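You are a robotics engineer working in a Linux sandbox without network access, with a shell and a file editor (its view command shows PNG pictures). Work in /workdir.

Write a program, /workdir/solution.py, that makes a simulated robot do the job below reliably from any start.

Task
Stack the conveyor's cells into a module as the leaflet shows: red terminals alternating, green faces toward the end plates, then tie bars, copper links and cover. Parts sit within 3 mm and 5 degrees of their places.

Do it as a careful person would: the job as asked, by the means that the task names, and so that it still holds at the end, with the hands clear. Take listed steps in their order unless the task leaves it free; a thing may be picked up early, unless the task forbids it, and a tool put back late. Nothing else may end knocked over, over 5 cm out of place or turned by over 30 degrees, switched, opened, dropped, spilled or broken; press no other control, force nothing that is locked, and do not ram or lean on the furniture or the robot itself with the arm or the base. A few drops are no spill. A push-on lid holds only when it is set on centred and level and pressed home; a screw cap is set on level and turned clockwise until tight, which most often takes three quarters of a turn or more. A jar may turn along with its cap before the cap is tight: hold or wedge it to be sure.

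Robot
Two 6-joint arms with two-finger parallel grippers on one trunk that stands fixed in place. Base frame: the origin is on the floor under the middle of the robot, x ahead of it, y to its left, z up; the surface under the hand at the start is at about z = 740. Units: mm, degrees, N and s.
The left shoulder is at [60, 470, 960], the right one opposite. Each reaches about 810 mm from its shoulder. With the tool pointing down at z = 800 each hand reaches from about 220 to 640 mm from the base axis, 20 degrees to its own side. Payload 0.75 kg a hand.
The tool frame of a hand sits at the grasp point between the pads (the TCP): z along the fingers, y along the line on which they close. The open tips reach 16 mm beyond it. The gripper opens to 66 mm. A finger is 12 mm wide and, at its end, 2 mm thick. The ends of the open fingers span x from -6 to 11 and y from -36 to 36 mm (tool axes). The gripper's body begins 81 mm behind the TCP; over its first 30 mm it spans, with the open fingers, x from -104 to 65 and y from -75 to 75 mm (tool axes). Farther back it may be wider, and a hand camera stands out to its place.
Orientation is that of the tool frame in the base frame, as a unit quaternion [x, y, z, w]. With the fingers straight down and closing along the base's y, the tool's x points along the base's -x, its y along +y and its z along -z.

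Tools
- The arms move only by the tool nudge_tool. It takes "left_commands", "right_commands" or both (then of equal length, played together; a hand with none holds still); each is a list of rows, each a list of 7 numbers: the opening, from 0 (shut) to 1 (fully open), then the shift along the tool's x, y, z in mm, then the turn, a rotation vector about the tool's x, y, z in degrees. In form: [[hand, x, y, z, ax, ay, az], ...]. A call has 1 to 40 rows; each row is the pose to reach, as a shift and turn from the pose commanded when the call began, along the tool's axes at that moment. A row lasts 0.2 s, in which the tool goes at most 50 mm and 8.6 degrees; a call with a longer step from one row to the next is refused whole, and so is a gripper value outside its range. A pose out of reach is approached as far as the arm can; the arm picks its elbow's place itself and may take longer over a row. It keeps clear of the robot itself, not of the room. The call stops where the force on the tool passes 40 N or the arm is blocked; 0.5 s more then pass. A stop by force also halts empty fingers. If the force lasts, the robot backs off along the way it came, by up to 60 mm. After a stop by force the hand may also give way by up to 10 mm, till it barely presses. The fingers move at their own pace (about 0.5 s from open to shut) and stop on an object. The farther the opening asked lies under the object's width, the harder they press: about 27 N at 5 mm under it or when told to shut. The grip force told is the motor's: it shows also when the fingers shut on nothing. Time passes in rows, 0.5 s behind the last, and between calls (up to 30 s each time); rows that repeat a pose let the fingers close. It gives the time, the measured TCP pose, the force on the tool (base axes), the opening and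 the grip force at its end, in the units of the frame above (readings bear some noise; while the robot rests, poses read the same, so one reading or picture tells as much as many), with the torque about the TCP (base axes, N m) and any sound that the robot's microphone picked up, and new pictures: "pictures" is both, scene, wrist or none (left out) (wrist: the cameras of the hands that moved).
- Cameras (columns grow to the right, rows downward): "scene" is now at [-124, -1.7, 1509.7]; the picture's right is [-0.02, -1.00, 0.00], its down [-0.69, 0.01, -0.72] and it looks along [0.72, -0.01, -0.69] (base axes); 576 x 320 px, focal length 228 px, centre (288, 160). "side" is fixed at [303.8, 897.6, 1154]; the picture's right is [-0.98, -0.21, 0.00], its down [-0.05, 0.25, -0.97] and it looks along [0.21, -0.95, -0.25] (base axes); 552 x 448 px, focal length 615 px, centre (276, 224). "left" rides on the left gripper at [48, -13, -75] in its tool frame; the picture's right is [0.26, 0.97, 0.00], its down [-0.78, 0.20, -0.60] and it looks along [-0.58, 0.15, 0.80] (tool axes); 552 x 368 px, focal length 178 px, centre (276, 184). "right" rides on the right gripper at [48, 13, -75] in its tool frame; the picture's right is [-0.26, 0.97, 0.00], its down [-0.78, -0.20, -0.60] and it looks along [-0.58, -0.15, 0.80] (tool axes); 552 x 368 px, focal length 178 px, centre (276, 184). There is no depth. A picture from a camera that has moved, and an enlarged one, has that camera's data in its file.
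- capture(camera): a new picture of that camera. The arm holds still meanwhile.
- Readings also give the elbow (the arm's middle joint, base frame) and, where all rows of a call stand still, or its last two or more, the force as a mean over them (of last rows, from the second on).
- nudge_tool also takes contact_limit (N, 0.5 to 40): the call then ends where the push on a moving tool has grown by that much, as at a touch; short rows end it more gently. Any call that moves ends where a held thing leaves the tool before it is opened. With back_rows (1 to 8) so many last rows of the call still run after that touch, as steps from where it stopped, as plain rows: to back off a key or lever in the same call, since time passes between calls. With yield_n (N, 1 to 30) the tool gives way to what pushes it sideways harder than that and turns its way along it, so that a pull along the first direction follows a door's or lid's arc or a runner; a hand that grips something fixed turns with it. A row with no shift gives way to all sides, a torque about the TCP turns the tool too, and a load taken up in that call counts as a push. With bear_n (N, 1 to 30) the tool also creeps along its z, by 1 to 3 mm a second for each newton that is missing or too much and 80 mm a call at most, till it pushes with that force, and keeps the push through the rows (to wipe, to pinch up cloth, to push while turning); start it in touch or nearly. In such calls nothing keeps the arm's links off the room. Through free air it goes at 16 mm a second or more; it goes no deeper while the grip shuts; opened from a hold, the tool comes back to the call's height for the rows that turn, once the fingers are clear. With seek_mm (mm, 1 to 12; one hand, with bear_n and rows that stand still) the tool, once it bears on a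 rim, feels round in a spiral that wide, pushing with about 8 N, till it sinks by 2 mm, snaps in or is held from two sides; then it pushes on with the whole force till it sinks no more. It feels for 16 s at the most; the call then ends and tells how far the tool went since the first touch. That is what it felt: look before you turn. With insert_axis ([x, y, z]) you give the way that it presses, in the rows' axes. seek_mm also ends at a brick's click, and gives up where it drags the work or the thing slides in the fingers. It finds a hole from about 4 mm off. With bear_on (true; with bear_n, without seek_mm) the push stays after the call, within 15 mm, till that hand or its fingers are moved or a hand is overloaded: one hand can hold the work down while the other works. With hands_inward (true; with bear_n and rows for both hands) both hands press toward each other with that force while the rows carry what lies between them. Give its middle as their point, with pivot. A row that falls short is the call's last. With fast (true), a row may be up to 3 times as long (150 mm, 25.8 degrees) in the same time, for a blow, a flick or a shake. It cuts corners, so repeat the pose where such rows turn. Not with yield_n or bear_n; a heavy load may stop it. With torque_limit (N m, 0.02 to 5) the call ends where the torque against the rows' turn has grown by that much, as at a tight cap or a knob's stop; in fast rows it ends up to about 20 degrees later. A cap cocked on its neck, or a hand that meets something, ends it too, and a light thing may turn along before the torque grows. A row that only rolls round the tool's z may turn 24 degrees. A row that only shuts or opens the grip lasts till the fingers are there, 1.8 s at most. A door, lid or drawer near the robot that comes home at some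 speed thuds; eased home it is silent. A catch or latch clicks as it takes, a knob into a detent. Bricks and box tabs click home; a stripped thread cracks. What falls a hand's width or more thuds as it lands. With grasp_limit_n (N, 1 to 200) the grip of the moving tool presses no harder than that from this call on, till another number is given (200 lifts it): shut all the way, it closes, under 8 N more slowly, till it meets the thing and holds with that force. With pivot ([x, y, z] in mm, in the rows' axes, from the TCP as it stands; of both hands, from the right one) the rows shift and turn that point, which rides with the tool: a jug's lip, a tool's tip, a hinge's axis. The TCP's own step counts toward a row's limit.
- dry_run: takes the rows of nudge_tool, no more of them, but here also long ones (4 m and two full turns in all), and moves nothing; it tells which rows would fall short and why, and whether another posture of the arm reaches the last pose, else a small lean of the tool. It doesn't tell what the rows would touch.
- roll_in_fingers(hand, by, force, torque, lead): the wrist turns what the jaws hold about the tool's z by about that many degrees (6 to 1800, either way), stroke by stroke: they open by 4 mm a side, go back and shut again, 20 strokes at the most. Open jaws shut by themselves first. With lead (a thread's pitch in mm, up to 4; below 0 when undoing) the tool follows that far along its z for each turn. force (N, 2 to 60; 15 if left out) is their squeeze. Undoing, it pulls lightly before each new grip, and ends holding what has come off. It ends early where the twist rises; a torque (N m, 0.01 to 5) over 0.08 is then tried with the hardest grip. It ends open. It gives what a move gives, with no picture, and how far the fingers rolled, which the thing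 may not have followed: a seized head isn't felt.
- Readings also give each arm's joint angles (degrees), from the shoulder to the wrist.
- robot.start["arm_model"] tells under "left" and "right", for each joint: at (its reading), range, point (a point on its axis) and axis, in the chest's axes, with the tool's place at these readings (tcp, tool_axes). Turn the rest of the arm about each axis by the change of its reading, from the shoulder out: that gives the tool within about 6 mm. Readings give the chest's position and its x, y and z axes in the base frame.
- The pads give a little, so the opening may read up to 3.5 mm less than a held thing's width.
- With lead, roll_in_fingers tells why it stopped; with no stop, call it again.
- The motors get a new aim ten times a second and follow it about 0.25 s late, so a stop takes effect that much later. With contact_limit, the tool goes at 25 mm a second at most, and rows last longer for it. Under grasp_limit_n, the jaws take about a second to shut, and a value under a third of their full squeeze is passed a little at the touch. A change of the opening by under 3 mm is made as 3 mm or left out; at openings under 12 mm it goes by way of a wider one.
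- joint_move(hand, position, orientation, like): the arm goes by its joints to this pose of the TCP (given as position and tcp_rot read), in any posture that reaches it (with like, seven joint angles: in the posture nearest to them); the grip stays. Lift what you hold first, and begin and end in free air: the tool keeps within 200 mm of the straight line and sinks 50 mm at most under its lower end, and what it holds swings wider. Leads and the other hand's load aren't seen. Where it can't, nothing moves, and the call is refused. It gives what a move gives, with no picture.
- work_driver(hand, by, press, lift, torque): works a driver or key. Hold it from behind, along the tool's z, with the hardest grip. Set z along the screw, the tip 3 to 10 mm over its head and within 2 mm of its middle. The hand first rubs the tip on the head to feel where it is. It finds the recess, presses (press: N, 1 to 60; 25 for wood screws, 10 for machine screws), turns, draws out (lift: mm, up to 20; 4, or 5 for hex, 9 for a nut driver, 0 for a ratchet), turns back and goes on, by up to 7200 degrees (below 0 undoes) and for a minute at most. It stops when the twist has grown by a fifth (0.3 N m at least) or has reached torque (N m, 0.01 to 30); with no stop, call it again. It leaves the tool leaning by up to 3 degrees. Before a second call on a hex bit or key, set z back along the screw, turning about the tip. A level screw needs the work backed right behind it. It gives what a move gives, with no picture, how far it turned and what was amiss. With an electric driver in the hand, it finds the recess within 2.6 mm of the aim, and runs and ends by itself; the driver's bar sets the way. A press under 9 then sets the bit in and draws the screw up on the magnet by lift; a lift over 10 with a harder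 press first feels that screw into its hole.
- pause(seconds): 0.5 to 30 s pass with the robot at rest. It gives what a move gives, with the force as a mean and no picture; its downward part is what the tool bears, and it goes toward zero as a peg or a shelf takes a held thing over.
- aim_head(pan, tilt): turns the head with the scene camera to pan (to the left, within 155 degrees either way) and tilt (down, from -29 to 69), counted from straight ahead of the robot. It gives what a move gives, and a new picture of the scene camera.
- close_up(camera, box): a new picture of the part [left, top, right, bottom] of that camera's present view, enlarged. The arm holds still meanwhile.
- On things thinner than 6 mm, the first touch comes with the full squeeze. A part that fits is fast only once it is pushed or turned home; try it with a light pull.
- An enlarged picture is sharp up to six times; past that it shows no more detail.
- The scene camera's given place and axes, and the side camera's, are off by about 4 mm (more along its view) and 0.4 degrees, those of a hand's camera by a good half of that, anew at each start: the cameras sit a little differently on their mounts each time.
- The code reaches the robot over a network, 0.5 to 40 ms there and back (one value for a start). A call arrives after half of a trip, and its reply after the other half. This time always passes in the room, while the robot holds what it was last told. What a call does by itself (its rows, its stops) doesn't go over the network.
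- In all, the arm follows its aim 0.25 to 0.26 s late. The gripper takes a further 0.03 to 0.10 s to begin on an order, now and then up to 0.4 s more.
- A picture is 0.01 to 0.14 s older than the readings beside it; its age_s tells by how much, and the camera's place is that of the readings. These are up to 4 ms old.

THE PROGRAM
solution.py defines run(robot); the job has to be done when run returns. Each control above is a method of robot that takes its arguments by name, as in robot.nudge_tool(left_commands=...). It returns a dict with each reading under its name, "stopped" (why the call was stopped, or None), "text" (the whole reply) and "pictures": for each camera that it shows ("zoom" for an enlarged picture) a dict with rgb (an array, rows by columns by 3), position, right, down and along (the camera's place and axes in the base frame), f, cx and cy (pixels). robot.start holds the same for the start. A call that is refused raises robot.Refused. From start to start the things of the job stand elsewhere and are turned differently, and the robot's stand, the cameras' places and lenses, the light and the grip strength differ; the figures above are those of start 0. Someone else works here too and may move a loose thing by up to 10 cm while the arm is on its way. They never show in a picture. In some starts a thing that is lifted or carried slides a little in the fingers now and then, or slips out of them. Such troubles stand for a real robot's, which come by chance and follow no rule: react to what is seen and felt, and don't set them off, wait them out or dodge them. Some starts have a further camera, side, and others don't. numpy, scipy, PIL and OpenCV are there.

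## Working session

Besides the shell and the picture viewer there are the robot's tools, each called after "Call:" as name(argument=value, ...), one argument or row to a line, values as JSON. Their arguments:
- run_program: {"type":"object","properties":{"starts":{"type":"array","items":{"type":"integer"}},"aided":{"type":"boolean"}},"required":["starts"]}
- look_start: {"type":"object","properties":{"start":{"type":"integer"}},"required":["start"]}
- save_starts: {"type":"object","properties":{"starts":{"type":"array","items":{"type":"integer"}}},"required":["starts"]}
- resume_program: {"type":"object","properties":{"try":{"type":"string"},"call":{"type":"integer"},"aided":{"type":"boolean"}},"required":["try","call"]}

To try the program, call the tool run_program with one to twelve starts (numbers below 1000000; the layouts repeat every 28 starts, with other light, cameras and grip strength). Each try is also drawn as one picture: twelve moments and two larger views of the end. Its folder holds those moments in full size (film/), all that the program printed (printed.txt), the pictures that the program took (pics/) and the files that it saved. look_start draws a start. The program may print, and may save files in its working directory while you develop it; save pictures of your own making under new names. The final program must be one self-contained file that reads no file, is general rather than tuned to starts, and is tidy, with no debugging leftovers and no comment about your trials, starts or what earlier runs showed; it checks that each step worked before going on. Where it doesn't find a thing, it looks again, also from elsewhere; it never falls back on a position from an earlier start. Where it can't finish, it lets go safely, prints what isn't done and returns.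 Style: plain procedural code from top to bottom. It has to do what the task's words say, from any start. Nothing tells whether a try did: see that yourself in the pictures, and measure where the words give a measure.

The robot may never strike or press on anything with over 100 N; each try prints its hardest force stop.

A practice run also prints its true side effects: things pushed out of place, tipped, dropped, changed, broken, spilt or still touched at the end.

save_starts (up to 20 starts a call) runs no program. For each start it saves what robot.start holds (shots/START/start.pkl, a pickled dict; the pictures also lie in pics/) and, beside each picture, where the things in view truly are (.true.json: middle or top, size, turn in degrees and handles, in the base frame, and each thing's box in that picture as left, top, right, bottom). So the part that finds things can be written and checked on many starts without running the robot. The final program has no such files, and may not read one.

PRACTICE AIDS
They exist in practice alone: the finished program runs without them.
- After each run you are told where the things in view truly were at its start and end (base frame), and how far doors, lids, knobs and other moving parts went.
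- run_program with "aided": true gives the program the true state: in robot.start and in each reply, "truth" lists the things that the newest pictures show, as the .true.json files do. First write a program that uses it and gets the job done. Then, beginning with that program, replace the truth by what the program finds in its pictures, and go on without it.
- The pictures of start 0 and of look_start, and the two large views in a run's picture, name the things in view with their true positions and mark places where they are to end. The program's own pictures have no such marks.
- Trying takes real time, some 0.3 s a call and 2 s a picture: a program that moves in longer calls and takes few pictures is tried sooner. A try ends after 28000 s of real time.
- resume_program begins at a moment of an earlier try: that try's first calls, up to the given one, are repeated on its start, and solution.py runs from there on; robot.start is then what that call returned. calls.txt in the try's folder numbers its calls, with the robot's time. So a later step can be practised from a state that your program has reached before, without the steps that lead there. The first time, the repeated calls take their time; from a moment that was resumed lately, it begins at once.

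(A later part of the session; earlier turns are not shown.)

View /workdir/tmp/m.png

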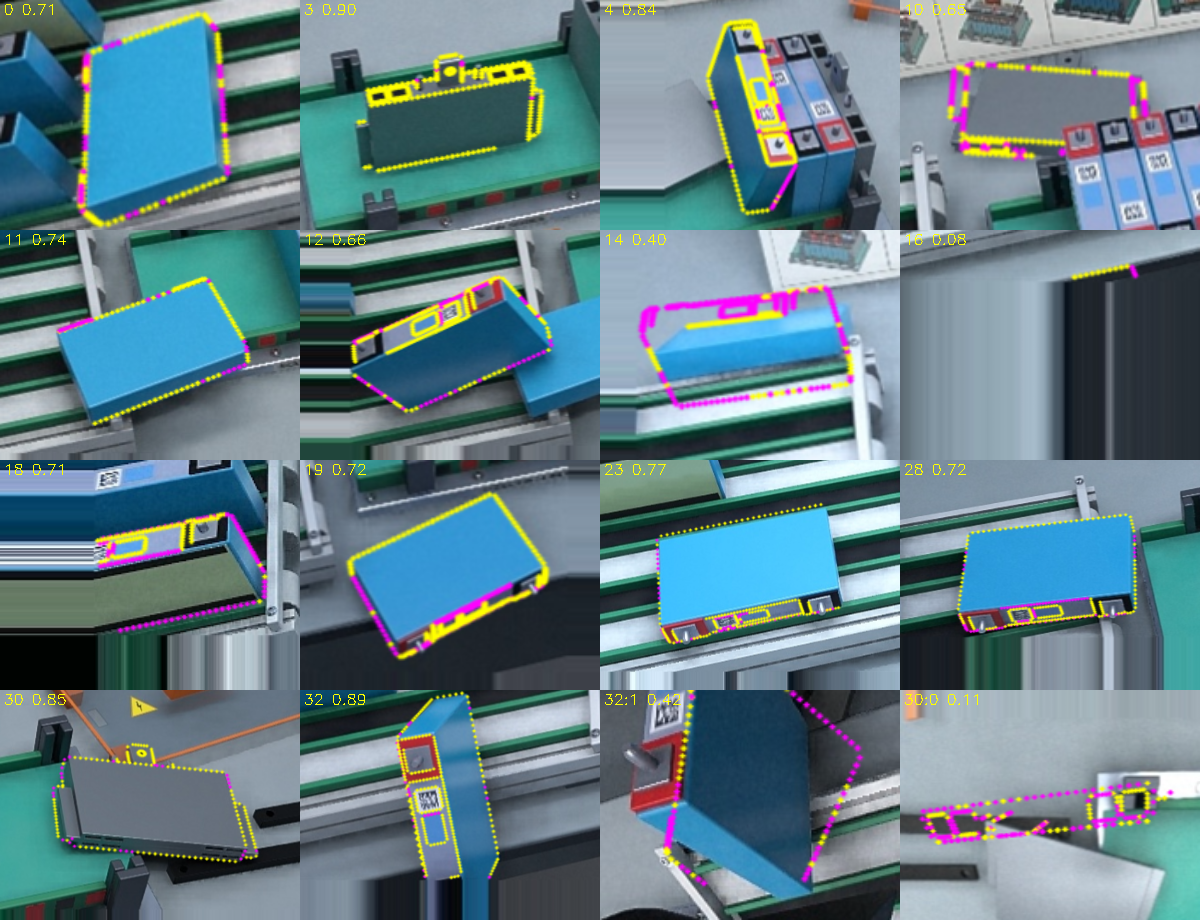

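```bash
cd /workdir && wc -l vis.py models.py arm.py see.py move.py plan.py hand.py find.py job.py && cat plan.py
```

```text
   244 vis.py
   114 models.py
    54 arm.py
   125 see.py
   265 move.py
   373 plan.py
   322 hand.py
   174 find.py
   227 job.py
  1898 total
from move import *
CORNER, GRID, MARGINS, CLEARANCE = np.array([0, -1100]), (1000, 1900), (1, 6, 18), 23

def grasps(width, room, low, across=0, leans=45, rolls=(0,), yaws=(0,), shift=0, seats=True, price=0):
    """For each hold on a part, with the fingertips down to `low`, the ways to take it. The tool comes to `reach` in the part's frame;
    if that is askew, the part turns in line with the pads as they shut, which gives `hold`. The first way is the straight one."""
    for flip, lean in product((0, 180), np.arange(-leans, leans + 1, 7.5)):
        R = turn(across * Z) @ turn(lean * Y) @ turn(flip * Z) @ DOWN
        touch = shift * X + Z * (low + 6.4 * abs(R[2, 0]) - 4 * R[2, 2])
        hold = pose(touch - R @ (0, 0, 12), R)
        slant = np.degrees(np.arccos(-(R @ MOUNT['left'][:3, 2])[2]))
        cost = price + (lean / 30) ** 2 + (slant / 50) ** 4 + abs(shift) / 10
        yield [SimpleNamespace(reach=pose(touch, turn((yaw + across) * Z) @ turn(roll * X) @ turn(-across * Z)) @ pose(-touch) @ hold, hold=hold, width=width,
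                               gap=room + (width + 13 * np.sin(np.radians(abs(yaw)))) / np.cos(np.radians(yaw)), seats=seats,
                               yaw=abs(yaw), cost=cost + (roll / 5) ** 2 + (yaw / (5 if across else 8)) ** 2) for roll, yaw in product(rolls, yaws)]

def meets(kind, points, margin):
    return ((points[:, None] > kind.body[:, 0] - margin) & (points[:, None] < kind.body[:, 1] + margin)).all(2).any()

def overlap(kind, hold):
    """How far the fingertips reach below a part's top."""
    return kind.body[:, 1, 2].max() - apply(hold, (0, 0, 16))[2]

def equip(kind, weight, ease, *sets, hinges=()):
    """Gives a kind its weight in N, how far the fingers open to leave it in its seat, its holds, those ways to take it
    on which neither the open fingers nor the hand meet it, and the pinches by which it is stood up again if it has toppled."""
    kind.weight, kind.ease, kind.holds, kind.grasps = weight, ease, [], []
    kind.hinges = [SimpleNamespace(**vars(ways[0]), index=~index) for index, ways in enumerate(ways for group in hinges for ways in group)]
    for straight_way, *others in (ways for group in sets for ways in group):
        if not meets(kind, apply(straight_way.hold, shell(HAND_BOXES[:3], 8)), 5):
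            for way in [straight_way] + [way for way in others if not meets(kind, apply(way.reach, finger_points(way.gap)), 0.5)]:
                way.index = len(kind.holds)
                kind.grasps.append(way)
            kind.holds.append(straight_way)

ROLLS, YAWS = (0, -5, 5, -10, 10), (0, -10, 10, -20, 20, -30, 30, -40, 40, -50, 50)
equip(CELL, 7.3, 4.5, *(grasps(26.5, 18, low, leans=60, rolls=ROLLS, yaws=YAWS[:5], price=price) for low, price in ((42, 0), (50, 1), (60, 2.5), (76, 5))),
      hinges=[grasps(5.8, 14, 96, 90, 75, shift=x) for x in (-56, 56)])
equip(PLATE, 4.7, 10, grasps(8, 20, 100, leans=60, rolls=YAWS[:5], yaws=YAWS[:9]), grasps(22, 11.5, 109, 90, 75, seats=False), hinges=[grasps(22, 11.5, 107, 90, 75)])
equip(BAR, 1, 9, grasps(16, 12, 3.5, yaws=YAWS[:5]))
equip(LINK, 0.1, 7, grasps(20, 12, 1.2, yaws=YAWS[:3]), grasps(10, 12, 2.4, 90, 30, seats=False))
equip(COVER, 1.5, 14, grasps(18.4, 20, 24.5, rolls=ROLLS, yaws=YAWS[:7]),
      *(grasps(18.4, 14, 24.5, leans=52.5, rolls=ROLLS[:1] + ROLLS[3:], yaws=YAWS, shift=shift, seats=False) for shift in (-28, 28)))

def relief(job, things):
    """Height maps of the things and the furniture, one for each of MARGINS by which they are widened."""
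    blocks = [(T, box) for T, boxes in [(thing.pose, thing.kind.body) for thing in things] + job.furniture for box in boxes]
    blocks = [apply(T, list(product(*box.T))) for T, box in blocks]
    height = np.full(GRID, TABLE, np.float32)
    for corners in sorted(blocks, key=lambda corners: corners[:, 2].max()):
        cv2.fillConvexPoly(height, cv2.convexHull(np.rint(corners[:, :2] - CORNER)[:, ::-1].astype(np.int32)), corners[:, 2].max())
    return [cv2.dilate(height, np.ones((2 * margin + 1,) * 2)) for margin in MARGINS]

def headroom(height, poses, points):
    """For each pose, how far the points in its frame stay above a height map."""
    room = np.zeros(len(poses))
    for k in range(0, len(poses), 500):
        x, y, z = (poses[k:k + 500, :3] @ np.c_[points, np.ones(len(points))].T).transpose(1, 0, 2)
        room[k:k + 500] = (z - height[np.clip(x - CORNER[0] + 0.5, 0, GRID[0] - 1).astype(int), np.clip(y - CORNER[1] + 0.5, 0, GRID[1] - 1).astype(int)]).min(1)
    return room

def backed(T, distance):
    """Tool poses drawn back, midway between straight up and along the fingers."""
    return pose(distance * unit(Z - T[..., :3, 2])) @ T

def trouble(arm, poses, gaps, ground, rise=25):
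    """How awkward tool poses, and a rise from them, are for want of reach and room; infinite where they are impossible."""
    worst = np.maximum(strain(reading_for(arm, poses)), strain(reading_for(arm, lifted(poses, rise))))
    cost = np.where(worst < 0, (np.clip(worst + 14, 0, 14) / 11) ** 2, np.inf)
    for gap in set(gaps):
        fingers = finger_points(gap)
        for points, margin, needed, price in (HAND_POINTS, 1, 5, np.inf), (HAND_POINTS, 2, 15, 1), (fingers, 0, -1.5, np.inf), (fingers, 0, 0.3, 4), (fingers, 1, 0.3, 1):
            index = np.flatnonzero((cost < np.inf) & (gaps == gap))
            room = headroom(ground[margin], poses[index], points)
            if price == np.inf:
                room = np.minimum(room, headroom(ground[margin], backed(poses[index], 35), points))
            cost[index[room < needed]] += price
    return cost

def exposure(job, points):
    """Above 0 for points near the table's front edge, over which a part that topples may fall."""
    return np.maximum(job.table[0, 0] + 90 - apply(inv(job.base.pose), points)[:, 0], 0) / 30

def spots(job, thing, ground):
    """Free places where a thing can be set down for a new grip."""
    lo, hi = job.table
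    poses = np.array([job.base.pose @ pose((x, y, 0), turn(yaw * Z)) for x in np.arange(-179, hi[0], 20) for y in np.arange(lo[1], hi[1], 30)
                      for yaw in range(0, 360, 30)])
    ends = thing.kind.edges[:, :2].max(0) + 4
    foot = shell([((*-ends, 0), (*ends, 0))], 16)
    local = (inv(job.base.pose) @ poses)[:, :2] @ np.c_[foot, np.ones(len(foot))].T
    on_table, on_floor = ((local.min(2) > lo) & (local.max(2) < hi)).all(1), (np.abs(local - [[0], [15]]).max(2) < (74, 155)).all(1)
    poses = np.concatenate([poses[on_table], lifted(poses[on_floor], FLOOR)])
    poses = poses[headroom(ground[2], poses, foot) > -1]
    if thing.kind is CELL:
        poses = np.concatenate([poses, job.lanes[headroom(ground[1], job.lanes, foot) > -30]])
    return poses[np.linalg.norm(poses[:, :2, 3] - thing.pose[:2, 3], axis=1) > 30]

def column(arm, q, low, capped):
    """Readings from q straight up, as far as they go. The shoulder angle stays over `low`; if capped, it does not grow."""
    foot, path = arm.grip if arm.held else pose(), [q]
    for T in lifted(tool(arm, q), np.arange(12, 330, 12)):
        q = posture(arm, T, low, q[1] if capped else 90)
        if np.linalg.norm((tool(arm, q) @ foot - T @ foot)[:3, 3]) > 12 + len(path):
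            break
        path.append(q)

def crossing(arm, a, b, timing):
    """A way between two readings on which the tool turns about the vertical, in the part of the way given by `timing`;
    failing that, the plain one by the joints."""
    shares = np.linspace(0, 1, int(np.abs(b - a).max() / 2) + 8)
    plain, shares = a + np.outer(shares, b - a), np.interp(shares, timing, (0, 1))
    T = chain(arm.name, plain)
    change = T[-1, :3, :3] @ T[0, :3, :3].T
    yaw = np.degrees(np.arctan2(change[1, 0] - change[0, 1], change[0, 0] + change[1, 1]))
    for yaw in (yaw, yaw - np.copysign(360, yaw)):
        R = turn(np.outer(shares, yaw * Z)) @ turn(np.outer(shares, rotvec(turn(-yaw * Z) @ change))) @ T[0, :3, :3]
        path = joints(arm.name, pose(T[:, :3, 3] + 200 * (R - T[:, :3, :3])[:, :, 2], R))
        if np.abs(np.diff(path, axis=0)).max() < 20 and np.abs(path).max() < 171:
            return np.clip(path, LOWEST - 3, HIGHEST + 3)
    return plain

def tucks(arm, q):
    """Ways to swing the tool round the wrist till the shoulder can raise the arm again."""
    T = chain(arm.name, q)
    wrist = apply(T, (0, 0, -200))
    for side in (-1, 1):
        path = joints(arm.name, pose(wrist, turn(np.outer(np.arange(0, 150, 3), side * Z))) @ pose(-wrist) @ T)
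        path = path[:np.argmin(too_heavy(path, load(arm) + 1)) + 1]
        if len(path) > 1 and strain(path).max() < 2 and np.abs(np.diff(path, axis=0)).max() < 20:
            yield path

def bulk(arm):
    """Points on the hand and on what it holds."""
    return np.vstack([HAND_POINTS, finger_points(arm.gap)[::2]] + ([apply(arm.grip, shell(arm.held.kind.body, 20))] if arm.held else []))

def corners(arm, poses):
    """Where two opposite corners of the held thing, or of the fingers, lie in plan at tool poses."""
    ends = apply(arm.grip, arm.held.kind.body[0]) if arm.held else np.outer((-30, 30), Y)
    return poses[..., :2, :] @ np.c_[ends, (1, 1)].T

def apart(a, b):
    return np.linalg.norm(a - b, axis=-2).max(-1)

def clearance(arm, poses, ground, every=1):
    """The headroom of the hand and its load along paths of poses. At their ends, where they are slow, the first of two height maps counts."""
    places, points = corners(arm, poses), bulk(arm)[::every]
    slow = np.minimum(apart(places, places[..., :1, :, :]), apart(places, places[..., -1:, :, :])) < 14
    room = np.zeros(slow.shape)
    room[slow], room[~slow] = headroom(ground[0], poses[slow], points), headroom(ground[1], poses[~slow], points)
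    return room

def uphill(paths, weight):
    """By how many degrees paths of readings would have the shoulder rise where it is too weak for that."""
    heavy = too_heavy(paths, weight)
    return (np.maximum(-np.diff(paths[..., 1]), 0) * (heavy[..., :-1] | heavy[..., 1:])).sum(-1)

def bent(arm, path, ground, weight):
    """A level path bent sideways and turned on the way, so that it leads round what stands high. The bends are found by sampling."""
    shares, draws = np.linspace(0, 1, 40), np.random.default_rng(3).normal(size=(12, 120, 4, 3))
    T = tool(arm, np.transpose([np.interp(shares, np.linspace(0, 1, len(path)), angles) for angles in path.T]))
    blend = np.transpose([np.interp(shares, (0, 0.1, 0.35, 0.65, 0.9, 1), knot) for knot in np.eye(6)[1:-1]])
    feet, best = (T @ arm.grip)[:, :3, 3], np.array([np.full((4, 3), size) for size in (-45, 0, 45)])
    for draw in draws:
        bends = np.concatenate([best, best.mean(0) + (best.std(0) + 3) * draw])
        steps = blend @ bends
        poses = pose(feet + steps * (1, 1, 0), turn((steps[..., 2:] * Z).reshape(-1, 3)).reshape(*steps.shape, 3)) @ pose(-feet) @ T
        paths, places = reading_for(arm, poses.reshape(-1, 4, 4)).reshape(len(bends), -1, 6), corners(arm, poses)
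        faults = np.maximum(strain(paths) - max(strain(path).max(), -2), 0).sum(1) + np.maximum(np.abs(np.diff(paths, axis=1)) - 12, 0).sum((1, 2))
        costs = np.clip(CLEARANCE - clearance(arm, poses, ground, 4), 0, 30).sum(1) + 10 * faults + 30 * uphill(paths, weight)
        costs += (apart(places[:, 1:], places[:, :-1]) ** 2).sum(1) / 100
        best = bends[np.argsort(costs)[:12]]
    return paths[costs.argmin()]

def route(arm, start, end, ground, weight, timing=(0, 1), bend=False):
    """The lowest way up, level over two height maps and down between two readings: the room that it leaves, and its legs."""
    heavy = too_heavy(np.array([start, end]), weight)
    low, tuck = start[1] if heavy[0] else -90, heavy[0] and end[1] < start[1] - 1
    columns = [column(arm, start, low, heavy.any()), column(arm, end, -90, heavy[1]) if tuck else column(arm, end, low, heavy.any())]
    heights, best = [np.maximum.accumulate(tool(arm, path)[:, 2, 3]) for path in columns], (-np.inf, None)
    for level in np.arange(min(h[0] for h in heights), max(h[-1] for h in heights) + 20, 20):
        up, down = (path[:np.searchsorted(h, level - 1) + 1] for path, h in zip(columns, heights))
        for aside in tucks(arm, up[-1]) if tuck else [up[-1:]]:
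            overs = [crossing(arm, aside[-1], down[-1], timing)]
            if bend and clearance(arm, tool(arm, overs[0][[0, -1]]), ground).min() > CLEARANCE - 2:
                overs.append(bent(arm, overs[0], ground, weight))
            for over in overs:
                room = clearance(arm, tool(arm, np.vstack([aside, over])), ground).min()
                if room > best[0] + 1 and best[0] < CLEARANCE - 2 and uphill(over, weight) < 1 and np.abs(np.diff(over, axis=0)).max() < 20 and strain(over).max() < 4:
                    best = room, [up, aside, over, down[::-1]]
        if best[0] > CLEARANCE - 2:
            break
    return best

def route_cost(arm, start, end, ground, weight):
    """What a route costs for its want of room and, with a part that can topple, for its length and for how high it has to start."""
    room, legs = route(arm, start, end, ground, weight)
    if room < 8:
        return np.inf
    return max(CLEARANCE - 4 - room, 0) + bool(arm.held.kind.hinges) * (len(legs[2]) / 60 + max((tool(arm, legs[2][0]) @ arm.grip)[2, 3] - BELT - 70, 0) / 40)

def stretch(A, B):
    """How far the ends of a cell-sized part go between poses."""
    turned = np.arccos(np.clip((A[..., :3, 0] * B[..., :3, 0]).sum(-1), -1, 1))
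    return np.linalg.norm((A - B)[..., :2, 3], axis=-1) + 75 * turned

def dipped(arm, legs, ground):
    """A route let down to the height maps on either side of its highest point, so that what slips has not far to fall:
    the room that it leaves, and its legs."""
    flat, ends = np.vstack(legs), np.cumsum([len(leg) for leg in legs])
    poses, over = tool(arm, flat), slice(ends[0], ends[2])
    levels, places = poses[:, 2, 3], corners(arm, poses)
    run = np.r_[0, np.cumsum(apart(places[1:], places[:-1]))]
    needed = np.r_[levels[0], np.zeros(len(flat) - 2), levels[-1]]
    needed[over] = levels[over] - clearance(arm, poses[over], ground) + CLEARANCE
    hump = np.minimum(np.maximum.accumulate(needed), np.maximum.accumulate(needed[::-1])[::-1])
    hump = (hump - np.maximum(np.abs(run - run[:, None]) - 10, 0)).max(1)
    crest = np.where(np.arange(len(flat)) <= needed.argmax(), needed.argmax(), -1)
    poses = pose(np.outer(np.minimum(hump - levels, 0), Z)) @ poses
    path = through(arm, flat[0], poses[1:], np.where(too_heavy(flat, load(arm) + 1), flat[:, 1], 90)[crest[1:]])
    sound = np.abs(np.diff(path, axis=0)).max() < 20 and np.abs(path[-1] - flat[-1]).max() < 2
    return clearance(arm, tool(arm, path[over]), ground).min() if sound else -np.inf, np.split(path, ends[:-1])

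def hazard(job, arm, room, legs):
    """How risky a laden route is, by its want of room and by how far the load would fall, the more so near the table's edge."""
    feet = (tool(arm, np.vstack([paced(arm, leg, 100) for leg in legs])) @ arm.grip)[:, :3, 3]
    return np.sum((feet[:, 2] - TABLE) * (1 + exposure(job, feet))) / 100 + 5 * max(CLEARANCE - 4 - room, 0)

def slide(arm, start, goal):
    """Readings on which the held thing is drawn to a goal just over what it stands on. Where the shoulder is too weak for that,
    the thing touches down and so relieves it."""
    A = tool(arm, start)
    step = difference(lifted(goal, 10) @ inv(arm.grip), A)
    return np.array([posture(arm, moved(A, share * step), -90, 90) for share in np.linspace(0, 1, int(np.linalg.norm(step[:3]) / 12) + 3)])

def free_slide(arm, path, level, height):
    """Whether the held thing stays upright on a path, and would meet nothing there that is higher than a lane's rails."""
    poses = tool(arm, path[2:])
    feet = poses @ arm.grip
    return feet[:, 2, 2].min() > 0.997 and headroom(height, pose(np.outer(level + 9 - feet[:, 2, 3], Z)) @ poses, bulk(arm)).min() > 0

def rate(arm, places, holds, gaps, ground, weight, rise=25):
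    """For each place and hold: the trouble, the shoulder's angle, and the least angle at which a way from there may end."""
    poses = (places[:, None] @ np.array([hold.hold for hold in holds])).reshape(-1, 4, 4)
    q = reading_for(arm, lifted(poses, 10))
    least = np.where(too_heavy(q, weight), q[:, 1] + 2, -99)
    return np.reshape([trouble(arm, poses, np.tile(gaps, len(places)), ground, rise), q[:, 1], least], (3, len(places), -1))

def cheapest(targets, least):
    """For each hold and each of its least angles, the lowest cost among the rated targets with so large an angle."""
    costs = []
    for (cost, angle, _), bounds in zip(targets.transpose(2, 0, 1), least.T):
        order = np.argsort(-angle)
        costs.append(np.minimum.accumulate(np.r_[np.inf, cost[order]])[np.searchsorted(-angle[order], -bounds)])
    return np.transpose(costs)

def rising(kind, T):
    """The poses through which a part that leans or lies is tipped back onto its foot."""
    angle = np.degrees(np.arctan2(*T[2, 1:3]))
    foot = T @ inv(tipped(kind, pose(), angle))
    return np.array([tipped(kind, foot, part) for part in np.linspace(angle, 0, 10)])

def swing(stages, hold, slip):
    """The tool's poses for the stages of a rising thing, which meanwhile turns between the pads by `slip` degrees."""
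    touch = apply(hold, (0, 0, 12))
    return stages @ pose(touch, turn(np.outer(np.linspace(0, slip, len(stages)), X))) @ pose(-touch) @ hold

def plan_rise(job, thing):
    """The easiest way to stand a toppled thing up again, as a leg of a plan."""
    stages, best, ground = rising(thing.kind, thing.pose), SimpleNamespace(cost=np.inf), relief(job, apart_from(job.things, thing))
    crowded = headroom(ground[0], stages[-1:], shell(thing.kind.body, 12))[0] < -30
    for arm, way, slip in product(job.arms, thing.kind.hinges, range(-60, 61, 15)):
        poses = swing(stages, way.hold, slip)
        q = reading_for(arm, poses)
        if strain(q).max() < 0 and np.abs(np.diff(q, axis=0)).max() < 40 and poses[-1, 2, 2] < -0.25:
            cost = 8 + 20 * crowded + trouble(arm, poses, np.full(len(poses), way.gap), ground).max() + (slip / 30) ** 2 + poses[0, 2, 2] * 2 + 2
            cost += 10 * (too_heavy(q[1:], thing.kind.weight / 2) & (np.diff(q[:, 1]) < 0)).mean() + 3 * thing.failures.count((arm.name, way.index))
            if cost < best.cost:
                best = SimpleNamespace(cost=cost, arm=arm, grasp=way, goal=stages[-1], last=False, slip=slip)
    return best

def plan(job, thing, slot, things, later=(), shunned=()):
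    """The cheapest way of a thing among the things to a slot, by up to three stops where it is gripped anew.
    With things that come `later`, it makes a stop before they come, which keeps out of what is `shunned`.
    Gives the first leg: the whole cost, the arm, the grasp, where the thing goes, and whether that is its seat."""
    ground = relief(job, apart_from(things, thing))
    coming = relief(job, apart_from(things, thing) + later) if later else ground
    ways, holds, weight, source, starts = thing.kind.grasps, thing.kind.holds, thing.kind.weight + 0.5, thing.pose, []
    for arm in job.arms:
        if arm.held is thing:
            holds = holds + [SimpleNamespace(**{**vars(arm.grasp), 'hold': inv(arm.grip), 'index': len(holds)})]
            source, starts = arm.source, [(arm, holds[-1], 0, arm.q, holds[-1].hold)]
            break
        reaches = thing.pose @ np.array([way.reach for way in ways])
        costs = trouble(arm, reaches, np.array([way.gap for way in ways]), ground)
        costs += 6 * (headroom(ground[0], reaches @ np.linalg.inv([way.hold for way in ways]), shell(thing.kind.body, 25)) < -35)
        costs += [4 + way.cost + 2 * thing.failures.count((arm.name, way.index)) for way in ways]
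        starts += [(arm, way, cost, q, way.hold) for way, cost, q in zip(ways, costs, reading_for(arm, reaches)) if cost < np.inf]

    def first_leg(places, targets, last):
        along, across, up = np.abs(apply(inv(source), places[:, :3, 3])).T
        drags = np.where((along < 260) & (across < (6 if source[2, 3] > BELT - 5 else 120)) & (up < 3) & (not last), 3 + across / 30, np.inf)
        legs, best = [], SimpleNamespace(cost=np.inf)
        for arm, way, cost, q, hold in starts:
            total, angle, _ = targets[arm is job.arms[1]][:, :, way.index]
            extras, total = [0], total + stretch(places, thing.pose) / (40 if arm.held is thing else 300) * (not last)
            if too_heavy(q, weight):
                in_line = places[:, :3, 0] @ (source @ way.reach @ inv(hold))[:3, 0] > 0.9
                extras = q[1] / 30 + 14 * (angle < q[1] + 2), np.where(in_line, drags, np.inf)
            for dragged, costs in enumerate(cost + total + extra for extra in extras):
                legs += [(costs[k], arm, way, q, hold, places[k], dragged) for k in np.argsort(costs)[:max(12, 200 // len(starts)):4] if costs[k] < np.inf]
        for cost, arm, way, q, hold, place, dragged in sorted(legs, key=lambda leg: leg[0])[:80]:
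            if cost > best.cost - 0.5:
                break
            laden = SimpleNamespace(**{**vars(arm), 'held': thing, 'grip': inv(hold), 'gap': way.width})
            if not dragged:
                cost += route_cost(laden, q, reading_for(arm, lifted(place, 25) @ hold), ground[1:], weight)
            if cost < best.cost and (not dragged or free_slide(laden, slide(laden, q, place), place[2, 3], ground[1])):
                best = SimpleNamespace(cost=cost, arm=arm, grasp=way, goal=place, last=last, dragged=dragged, task=(slot, things, later, shunned))
        return best
    prices, gaps, eased = np.transpose([(hold.cost, hold.gap, hold.width + thing.kind.ease) for hold in holds])
    seating = [rate(arm, slot.seats, holds, eased, coming, weight, max(25, *slot.entries)) for arm in job.arms]
    for rated in seating:
        rated[0] = 1.5 * rated[0] + np.where([hold.seats for hold in holds], prices, np.inf) + np.arange(len(slot.seats))[:, None] * 0.3 * (thing.kind is CELL)
    best = SimpleNamespace(cost=np.inf) if later else first_leg(slot.seats, seating, True)
    if best.cost > 9 and starts and len(stops := spots(job, thing, coming)):
        there, targets = [rate(arm, stops, holds, gaps, coming, weight) for arm in job.arms], seating
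        detours = (stretch(stops[:, None], slot.homes).min(1) - stretch(thing.pose, slot.homes).min()) / 300 + exposure(job, stops[:, :3, 3]) ** 2
        for _ in range(3):
            rest = np.min([(rated[0] + 4 + prices + cheapest(aims, rated[2])).min(1) for rated, aims in zip(there, targets)], 0)
            onward = [np.stack([rated[0] + (rest + detours)[:, None], *rated[1:]]) for rated in there]
            targets = [np.concatenate(both, 1) for both in zip(seating, onward)]
        free = headroom(relief(job, list(shunned))[0], stops, thing.kind.edges[::10, :3]) > -60
        best = min(best, first_leg(stops[free], [rated[:, free] for rated in onward], False), key=lambda leg: leg.cost)
    return best

def way_to(job, arm, T, high=90):
    """The route of the hand and what it holds up, over everything and down to T: the room that it leaves, and its legs."""
    low = arm.q[1] if too_heavy(arm.q, load(arm)) and reading_for(arm, T)[1] > arm.q[1] - 4 else -90
    end, maps = posture(arm, T, low, max(low, high)), relief(job, apart_from(job.things, arm.held))
    tall = bool(arm.held and arm.held.kind.hinges)
    for ground in maps[1:], maps[1:2] * 2:
        ways = [route(arm, arm.q, end, ground, load(arm), timing, tall) for timing in ((0, 1), (0, 0.45), (0.45, 1))[:1 + 2 * tall]]
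        if max(room for room, _ in ways) > 0:
            break
    ways = [way for way in ways if way[0] > -5]
    need(ways, 'there is no free way for the hand')
    if tall:
        ways += [dipped(arm, legs, ground) for _, legs in ways]
        print('  routes', [(round(r), round(hazard(job, arm, r, l))) if r > -99 else None for r, l in ways])  #dbg
        ways.sort(key=lambda way: hazard(job, arm, *way))
    room, legs = ways[0]; print('  travel', arm.name, round(room, 0), np.array([legs[0][0], legs[2][0], legs[2][-1], legs[3][-1]])[:, [1, 2, 4]].round().tolist(), 'TUCK' * (len(legs[1]) > 1))  #dbg
    return ways[0]

def travel(job, arm, T):
    if arm.adrift and not arm.held:
        glide(job, arm, lifted(tool(arm), 40))
        jump(job, arm, arm.q)
    follow(job, arm, way_to(job, arm, T)[1], 200)

def park_pose(arm):
    return pose((200, -740 * SIDE[arm.name], 1080), DOWN)

def park(job, arm):
    if not arm.parked:
        arm.offset = pose()
        travel(job, arm, park_pose(arm))
        arm.parked = True

def make_room(job, arm):
    """Gets the other arm out of the way."""
    park(job, *apart_from(job.arms, arm))
```

```bash
cd /workdir && cat hand.py
```

```text
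from plan import *

def level_under(job, T):
    """The height of what carries a part at this place: the conveyor, the stack, the fixture's floor, the cover's glass or the table."""
    x, y, _ = apply(inv(job.base.pose), T[:3, 3])
    if ((job.conveyor[0, :2] < (x, y)) & ((x, y) < job.conveyor[1, :2])).all():
        return BELT
    if abs(x) < 75 and -PLATE_Y - 9 < y < (min(len(job.stack), 10) - 5) * PITCH:
        return TABLE + FLOOR + 95
    on_glass = any((np.abs(apply(inv(cover.pose), T[:3, 3])[:2]) < COVER.body[-1, 1, :2]).all() for cover in loose(job, COVER))
    return TABLE + FLOOR * (on_glass or abs(x) < 75 and -145 < y < 175)

def loose(job, kind):
    return [thing for thing in job.things if thing.kind is kind and not thing.fixed]

def lose(job, thing):
    print('LOST', thing.kind.name, thing.pose[:3, 3])  #dbg
    job.things, job.lost, job.searched = apart_from(job.things, thing), apart_from(job.lost, thing) + [thing], False

def sight(job, arm, thing):
    """Measures a loose thing by the hand's camera. Tells whether it was found."""
    pic = wrist_picture(job, arm, outline(thing), 35)
    cov = doubt(pic, thing.pose) + (spread(4, 3) if lean_of(thing.pose) > 1 else spread((3, 3, 1), 0.3, 3))
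    T, share, _ = best_fit([pic], looks(thing.kind, thing.pose), thing.pose, cov, solids(apart_from(job.things, thing)))
    print('  sight', round(share, 2), difference(T, thing.pose))  #dbg
    if share <= max(thing.kind.share, 0.55):
        job.misses.append(part(thing.kind, thing.pose))
        return False
    thing.pose = T if lean_of(T) > 2 else upright(T, T[2, 3])
    return True

def play_in_grip(arm, *sizes):
    """Covariance of a held thing's pose, from how far it may shift along the tool's axes and turn about them at the pads.
    It may also slide down, and stay askew if it was taken so."""
    T = tool(arm)
    A = lever(arm.held.pose[:3, 3] - apply(T, (0, 0, 12))) @ np.kron(np.eye(2), T[:3, :3])
    return A @ np.diag(np.square(sizes)) @ A.T + spread((0, 0, 3), 0, 0.6 * min(arm.grasp.yaw, 15))

def sight_held(job, arm, pic):
    """Measures how the held thing lies in the fingers; if that agrees with how it was gripped, both count. Tells whether it was found."""
    thing, gripped = arm.held, tool(arm) @ arm.gripped
    cov, others = play_in_grip(arm, 2, 1, 2, 0.3, 2.5, 1.2), solids(apart_from(job.things, thing))
    T, share, information = best_fit([pic], looks(thing.kind, gripped), gripped, cov, others)
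    for drop in np.arange(0, max(overlap(thing.kind, inv(arm.grip)) - 12, 1), 10):
        if share < 0.72:
            wide = play_in_grip(arm, 6, 2, 6, 1, 12, 4)
            wider = best_fit([pic], looks(thing.kind, gripped), lifted(thing.pose, -drop), wide, others, 12)
            if wider[1] > share + 0.08:
                (T, share, information), cov = wider, wide
    if share < 0.8 * thing.kind.share:
        print('  held not seen', round(share, 2), arm.gap)  #dbg
        return False
    kept = play_in_grip(arm, 0.8, 1.5, 0.8, 0.4, 0.4, 1.8)
    miss, precision = difference(T, gripped), np.linalg.inv(2 * np.linalg.inv(information + np.linalg.inv(cov)) + kept)
    print('  held', round(share, 2), difference(inv(tool(arm)) @ T, arm.gripped), np.sqrt(np.diag(np.linalg.inv(information + np.linalg.inv(cov)))), round(miss @ precision @ miss), arm.gap)  #dbg
    if miss @ precision @ miss < 20:
        T = moved(gripped, kept @ precision @ miss)
    else:
        arm.gripped = inv(tool(arm)) @ T
    thing.pose, arm.grip = T, inv(tool(arm)) @ T
    return True

def sight_module(job, arm, mates, points):
    """Finds the module by the hand's camera, which corrects the arm's place, and then each of the mates in it."""
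    pic, fixed = wrist_picture(job, arm, points, 25), [thing for thing in job.things if thing.fixed]
    origin = job.base.pose
    T, share, information = best_fit([pic], group(fixed, origin), origin, doubt(pic, origin), solids(apart_from(job.things, *fixed)))
    print('  module', round(share, 2), difference(T, origin), np.sqrt(np.diag(np.linalg.inv(information + np.linalg.inv(doubt(pic, origin))))))  #dbg
    if share > 0.4:
        pic['pose'], arm.offset = origin @ inv(T) @ pic['pose'], origin @ inv(T) @ arm.offset
        note(job, job.reply)
    for mate in mates:
        T, share, _ = fit([pic], mate.kind, mate.pose, spread((0.5, 0.5, 0.2), 0.3), solids(apart_from(job.things, mate)))
        print('  mate', round(share, 2), difference(T, mate.pose))  #dbg
        if share > 0.4:
            mate.pose = T
    return pic

def sink(job, arm, depth, wiggle=0):
    """Lowers the tool by the shoulder alone, which keeps it best in line. Tells how far it fell short.
    With a wiggle, the wrist circles and the tool rolls to and fro by so many degrees, so that a caught end finds its way in."""
    height, step = tool(arm)[2, 3], np.eye(6)[1] * depth / -slopes(arm)[2, 1]
    rows = np.arange(1, 31 if wiggle else 5)
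    swell = np.interp(rows, (0, 4, 8, 24, 30), (0, 0, 1, 1, 0)) * (wiggle > 0)
    waves = np.sin(2 * np.pi * (rows[:, None] / (6, 6, 6, 8, 8, 5) + (0, 0, 0, 0, 0.25, 0))) * (0, 0, 0, 0.65, 0.75, wiggle + PLAY[5])
    path = centres(arm, arm.q + np.outer(np.minimum(rows / (0.75 * len(rows)), 1), step))
    send(job, arm, np.vstack([path + np.sign(step) * PLAY + swell[:, None] * waves, path[-1]]))
    print('  sink', round(depth, 1), round(height - tool(arm)[2, 3], 1))  #dbg
    return depth - height + tool(arm)[2, 3]

def lower(job, arm, goal):
    """Brings the held thing down till it stands; on the conveyor it tries to either side of a rail. Tells whether it came to the goal's height."""
    in_lane = abs(goal[2, 3] - BELT) < 5

    def height():
        return arm.held.pose[2, 3] - goal[2, 3]
    for shift in (0, -3.5, 3.5)[:3 if in_lane else 1]:
        aim, stalls = goal @ pose(shift * Y) @ inv(arm.grip), 0
        if shift:
            glide(job, arm, lifted(tool(arm), 8), lifted(aim, 14), speed=50, learn=False)
        glide(job, arm, lifted(aim, 5))
        hunt(job, arm, lifted(aim, 4), goal[:3, 3], (1.5, 5, 2, 1, 1, 1) if goal[2, 3] > BELT - 5 else (5, 5, 2, 1, 1, 3), 4)
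        for _ in range(5):
            stalls += sink(job, arm, np.clip(height(), 1, 12) + 3) > 1.5
            if stalls > (height() > 4):
                break
        print('  set', difference(arm.held.pose, goal))  #dbg
        if not 4.5 < height() < 12:
            break
    return height() < 7

def let_go(job, arm, gap, distance):
    """Opens the fingers and draws them off. As they slide along a cell that stands on edge, they let it down toward its foot."""
    free = lifted(tool(arm), 20)
    if arm.held and arm.held.kind is CELL and not slipped(arm):
        free = rising(CELL, tool(arm) @ arm.grip)[5] @ backed(inv(arm.grip), overlap(CELL, inv(arm.grip)) - 7)
    arm.held = None
    set_gap(job, arm, gap)
    glide(job, arm, free, backed(free, distance), speed=70, learn=False)

def leave(job, arm, goal):
    """Lowers the held thing onto a spot close below and lets it go. A spot that proves to be taken is shunned from then on."""
    thing = arm.held
    if not lower(job, arm, goal):
        job.furniture.append((goal, np.array([((-10, -10, 0), (10, 10, thing.pose[2, 3] - goal[2, 3]))])))
        glide(job, arm, lifted(tool(arm), 20), learn=False)
        raise Mishap('the spot is taken')
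    thing.pose, thing.moved = upright(thing.pose, goal[2, 3]), True
    let_go(job, arm, arm.grasp.gap, 30)

def convey(job, arm, T, high=90):
    """Carries the held thing to where the tool is at T. A cell is looked at on the way, as it can slide far without leaving the fingers;
    one that has slid to the ground is left there."""
    thing, grip, (room, legs) = arm.held, arm.grip, way_to(job, arm, T, high)

    def watch(q):
        sight_held(job, arm, wrist_picture(job, arm, outline(thing)))
        drop = (apply(tool(arm, q) @ grip, thing.kind.boxes[0]) - apply(thing.pose, thing.kind.boxes[0]))[:, 2].max()
        print('  watch %.1f %.1f' % (drop, (tool(arm, q) - tool(arm))[2, 3]), thing.pose[:3, 3])  #dbg
        if drop > np.clip(room - 4, 8, 16):
            below = upright(thing.pose, level_under(job, thing.pose))
            if (thing.pose - below)[2, 3] < 4 and lean_of(thing.pose) < 6:
                leave(job, arm, below)
            raise Mishap(f'the {thing.kind.name} hangs too low')
    follow(job, arm, legs, 110, watch=watch if thing.kind is CELL else None)

def give_up(job, arm):
    """Stands the hand's thing on whatever is below, unless it has slipped out already, and leaves it to be looked for."""
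    thing = arm.held
    lose(job, thing)
    if not slipped(arm):
        attempt(lower, job, arm, upright(thing.pose, level_under(job, thing.pose)))
    let_go(job, arm, arm.grasp.width + thing.kind.ease, 30)

def pinch(job, arm, thing, grasp):
    """Brings the open fingers round a thing and shuts them."""
    arm.opening, expected, depth = grasp.gap / 66, thing.pose, max(overlap(thing.kind, grasp.hold) - 2, 25)
    travel(job, arm, backed(thing.pose @ grasp.reach, depth + 25))
    if not sight(job, arm, thing):
        lose(job, thing)
        raise Mishap(f'the {thing.kind.name} is no longer there')
    need((np.abs(difference(thing.pose, expected)) < 10).all(), f'the {thing.kind.name} stands otherwise than thought')
    goal = thing.pose @ grasp.reach
    tips = apply(goal, (0, 0, 12))
    try:
        glide(job, arm, backed(goal, depth), backed(goal, 4))
        hunt(job, arm, backed(goal, 4), tips, (1.5, 1.5, 3, 1.5, 1.5, 1.5), 6)
        need(hunt(job, arm, goal, tips, (1.5, 1.5, 0.8, 1.5, 1.5, 1.5)) < 5, 'something is in the way of the fingers')
    except Mishap:
        lose(job, thing)
        glide(job, arm, backed(tool(arm), depth + 25), learn=False)
        raise
    set_gap(job, arm, 0)

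def take(job, arm, thing, grasp):
    """Grips a thing and lifts it a little."""
    pinch(job, arm, thing, grasp)
    miss = difference(inv(tool(arm)) @ thing.pose @ grasp.reach, pose())
    print('  gap', arm.gap, job.reply[arm.name + '_finger_force'], miss)  #dbg
    arm.held, arm.grasp, arm.source = thing, grasp, thing.pose
    arm.grip = arm.gripped = moved(pose(), miss * (1, 0, 1, 0, 1, 0)) @ inv(grasp.hold)
    need(not slipped(arm), 'the fingers have shut on nothing')
    glide(job, arm, lifted(tool(arm), 25), speed=60)
    if not sight_held(job, arm, wrist_picture(job, arm, outline(thing))):
        give_up(job, arm)
        raise Mishap(f'the {thing.kind.name} does not lie rightly in the fingers')
    if overlap(thing.kind, inv(arm.grip)) < overlap(thing.kind, grasp.hold) - 12:
        leave(job, arm, arm.source)
        raise Mishap(f'the {thing.kind.name} has slid in the fingers')

def stand_up(job, arm, thing, grasp, slip):
    """Tips a toppled thing back onto its foot, and leaves it to be looked for."""
    pinch(job, arm, thing, grasp)
    stages = rising(thing.kind, thing.pose)
    print('  gap', arm.gap, difference(tool(arm), stages[0] @ grasp.hold))  #dbg
    lose(job, thing)
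    job.misses.append(part(thing.kind, thing.pose))
    try:
        need(arm.gap > grasp.width - 3, 'the fingers have shut on nothing')
        poses, thing.pose, thing.moved = swing(stages, grasp.hold, slip), stages[-1], True
        glide(job, arm, *poses[1:], speed=50, learn=False)
        hunt(job, arm, poses[-1], apply(poses[-1], (0, 0, 12)), (2, 2, 1.5, 3, 3, 3), 4)
        wrist_picture(job, arm, outline(thing)); print('  swung', arm.gap)  #dbg
    finally:
        let_go(job, arm, grasp.gap, 30)

def set_down(job, arm, goal, dragged=False):
    """Stands the held thing on a free spot."""
    thing = arm.held
    if dragged:
        follow(job, arm, [slide(arm, arm.q, goal)], 50, learn=False)
        print('  slid', difference(thing.pose, goal), job.reply[arm.name + '_force'])  #dbg
    else:
        convey(job, arm, lifted(goal, 20) @ inv(arm.grip))
    sight_held(job, arm, wrist_picture(job, arm, outline(thing)))
    leave(job, arm, goal)

def mated(slot, seat, play):
    """A seat that follows the pins, studs or lugs of its mates as they were last seen, but for the play on them."""
    if not slot.mates:
        return seat
    a, b = np.array([apply(mate.pose @ inv(mate.home), point) for mate, point in zip(slot.mates, slot.points)])
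    swing = np.cross(unit(slot.points[1] - slot.points[0]), unit(b - a))[2]
    shift = ((a + b) / 2 - np.mean(slot.points, 0))[:2]
    return moved(seat, np.r_[shift - np.clip(shift, -play, play), 0, 0, 0, np.degrees(swing)])

def elbow_room(neighbour, along):
    """How far beyond its seat a cell is set down, as it slides toward its neighbour when it is let go."""
    return np.clip(0.7 - 0.5 * (neighbour.pose - neighbour.home)[:3, 3] @ along, -0.8, 1.4)

def inspect(job, arm, things):
    """Measures parts that stand in the module against the fixture, or against the full stack. Tells whether the first was found."""
    origin, fixed = job.base.pose, [job.base] + (job.stack if len(job.stack) >= 10 else [])
    pic = wrist_picture(job, arm, np.vstack([outline(job.base), outline(things[0])]), 5)
    T, share, information = best_fit([pic], group(fixed, origin), origin, doubt(pic, origin), solids(apart_from(job.things, *fixed)))
    pic['pose'], shares = origin @ inv(T) @ pic['pose'], []
    print('  base', round(share, 2), difference(T, origin), np.sqrt(np.diag(np.linalg.inv(information + np.linalg.inv(doubt(pic, T))))))  #dbg
    for thing in things:
        T, share, _ = best_fit([pic], looks(thing.kind, thing.pose), thing.pose, spread((1.5, 1.5, 0.1), 0.05, 1), solids(apart_from(job.things, thing)))
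        print('  RESULT' if thing is things[0] else '    other', thing.kind.name, round(share, 2), difference(T, thing.home)[[0, 1, 5]])  #dbg
        shares.append(share)
        if share > 0.45:
            thing.pose = T
    return shares[0] > 0.45

def insert(job, arm, slot, seat):
    """Brings the held thing over its seat, lowers it till it has entered, centres it there and leaves it."""
    thing, along = arm.held, job.base.pose[:3, 1]
    side, top = 4 * along * (thing.kind is CELL), slot.entries[0]
    if thing.kind is CELL:
        seat = pose(along * elbow_room(job.stack[-1], along)) @ seat

    def goal(rise, shift=0, play=0):
        return pose(rise * Z + shift) @ mated(slot, seat, play) @ inv(arm.grip)

    def above(rise):
        return (tool(arm) - goal(rise))[2, 3]

    def poised(T):
        """The pose from which the shoulder alone lowers the tool to T."""
        need(strain(reading_for(arm, T)) < 4, f'as the {thing.kind.name} lies in the fingers, its seat is out of reach')
        return tool(arm, reading_for(arm, T) + np.eye(6)[1] * 2 / slopes(arm)[2, 1])

    def look():
        points = [outline(thing), apply(seat, thing.kind.edges[::5, :3])] + [outline(job.base)] * (len(job.stack) < 2)
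        pic = sight_module(job, arm, slot.mates, np.vstack(points))
        need(sight_held(job, arm, pic), f'the {thing.kind.name} is not seen in the fingers')

    def higher_end():
        ends = np.outer((-1, 1), X) * thing.kind.boxes[0, 1, 0]
        return (apply(thing.pose, ends) - apply(seat, ends))[:, 2].max()

    def ceiling(entry, margin):
        q = reading_for(arm, goal(entry + 2))
        return q[1] - margin if too_heavy(q, load(arm) + 1) else 90

    def enter(entry, again):
        mouth, depth = seat[:3, 3] + entry * Z, min(entry - 2, 7)
        glide(job, arm, goal(entry + 4, side), speed=50, learn=not again, high=ceiling(entry, 0.7))
        for _ in range(3):
            aim = poised(goal(entry, side))
            before = reading_for(arm, aim)
            hunt(job, arm, aim, mouth, slot.tolerance, 8)
            look()
            if np.linalg.norm(difference(poised(goal(entry, side)), tool(arm, before))[:3]) < 1.5:
                break
        hunt(job, arm, poised(goal(entry, side)), mouth, slot.tolerance)
        print('  before', difference(thing.pose, lifted(mated(slot, seat, 0), entry)), arm.q)  #dbg
        sink(job, arm, above(entry - depth), np.degrees(2.5 / thing.kind.edges[:, 0].max()) * (again or thing.kind is PLATE))
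        if thing.kind is PLATE:
            look()
        print('  entered', difference(thing.pose, lifted(mated(slot, seat, 0), entry)), higher_end() - entry)  #dbg
        return above(entry) < -0.5 * depth and (thing.kind is not PLATE or higher_end() < entry - 4)

    def centre():
        for rise in np.arange(2.5, above(0) - 2.5, 11)[::-1]:
            glide(job, arm, goal(rise), speed=40, learn=False)
            if above(rise) > 6:
                print('  JAM', rise, above(rise))  #dbg
                look()
                return False
        push = 0
        for count in range(3 + (thing.kind is CELL)):
            hunt(job, arm, poised(goal(0, push, 0.6)), seat[:3, 3], slot.centring, 5)
            sink(job, arm, above(0) + 2.5)
            look()
            miss = difference(thing.pose, mated(slot, seat, 0.6))
            print('  down', miss)  #dbg
            if np.linalg.norm(miss[:2] / slot.centring[:2]) < 2.2:
                break
            push = -side / 4 * min(count * miss[:3] @ along, 5)
        return higher_end() < 5.5
    convey(job, arm, goal(top + 14, slot.aside * along), ceiling(top, 2))
    look()
    if slot.aside:
        glide(job, arm, goal(top + 14, side), high=ceiling(top, 0.7))
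    for entry in slot.entries:
        if not any(enter(entry, count > 0) and (entry > slot.entries[-1] or centre()) for count in range(6)):
            glide(job, arm, goal(top + 4, side), speed=40, learn=False)
            raise Mishap(f'the {thing.kind.name} does not go in')
    thing.pose = thing.home = min(slot.homes, key=lambda home: np.abs(home - seat).sum())
    let_go(job, arm, arm.grasp.width + thing.kind.ease, 90)
```

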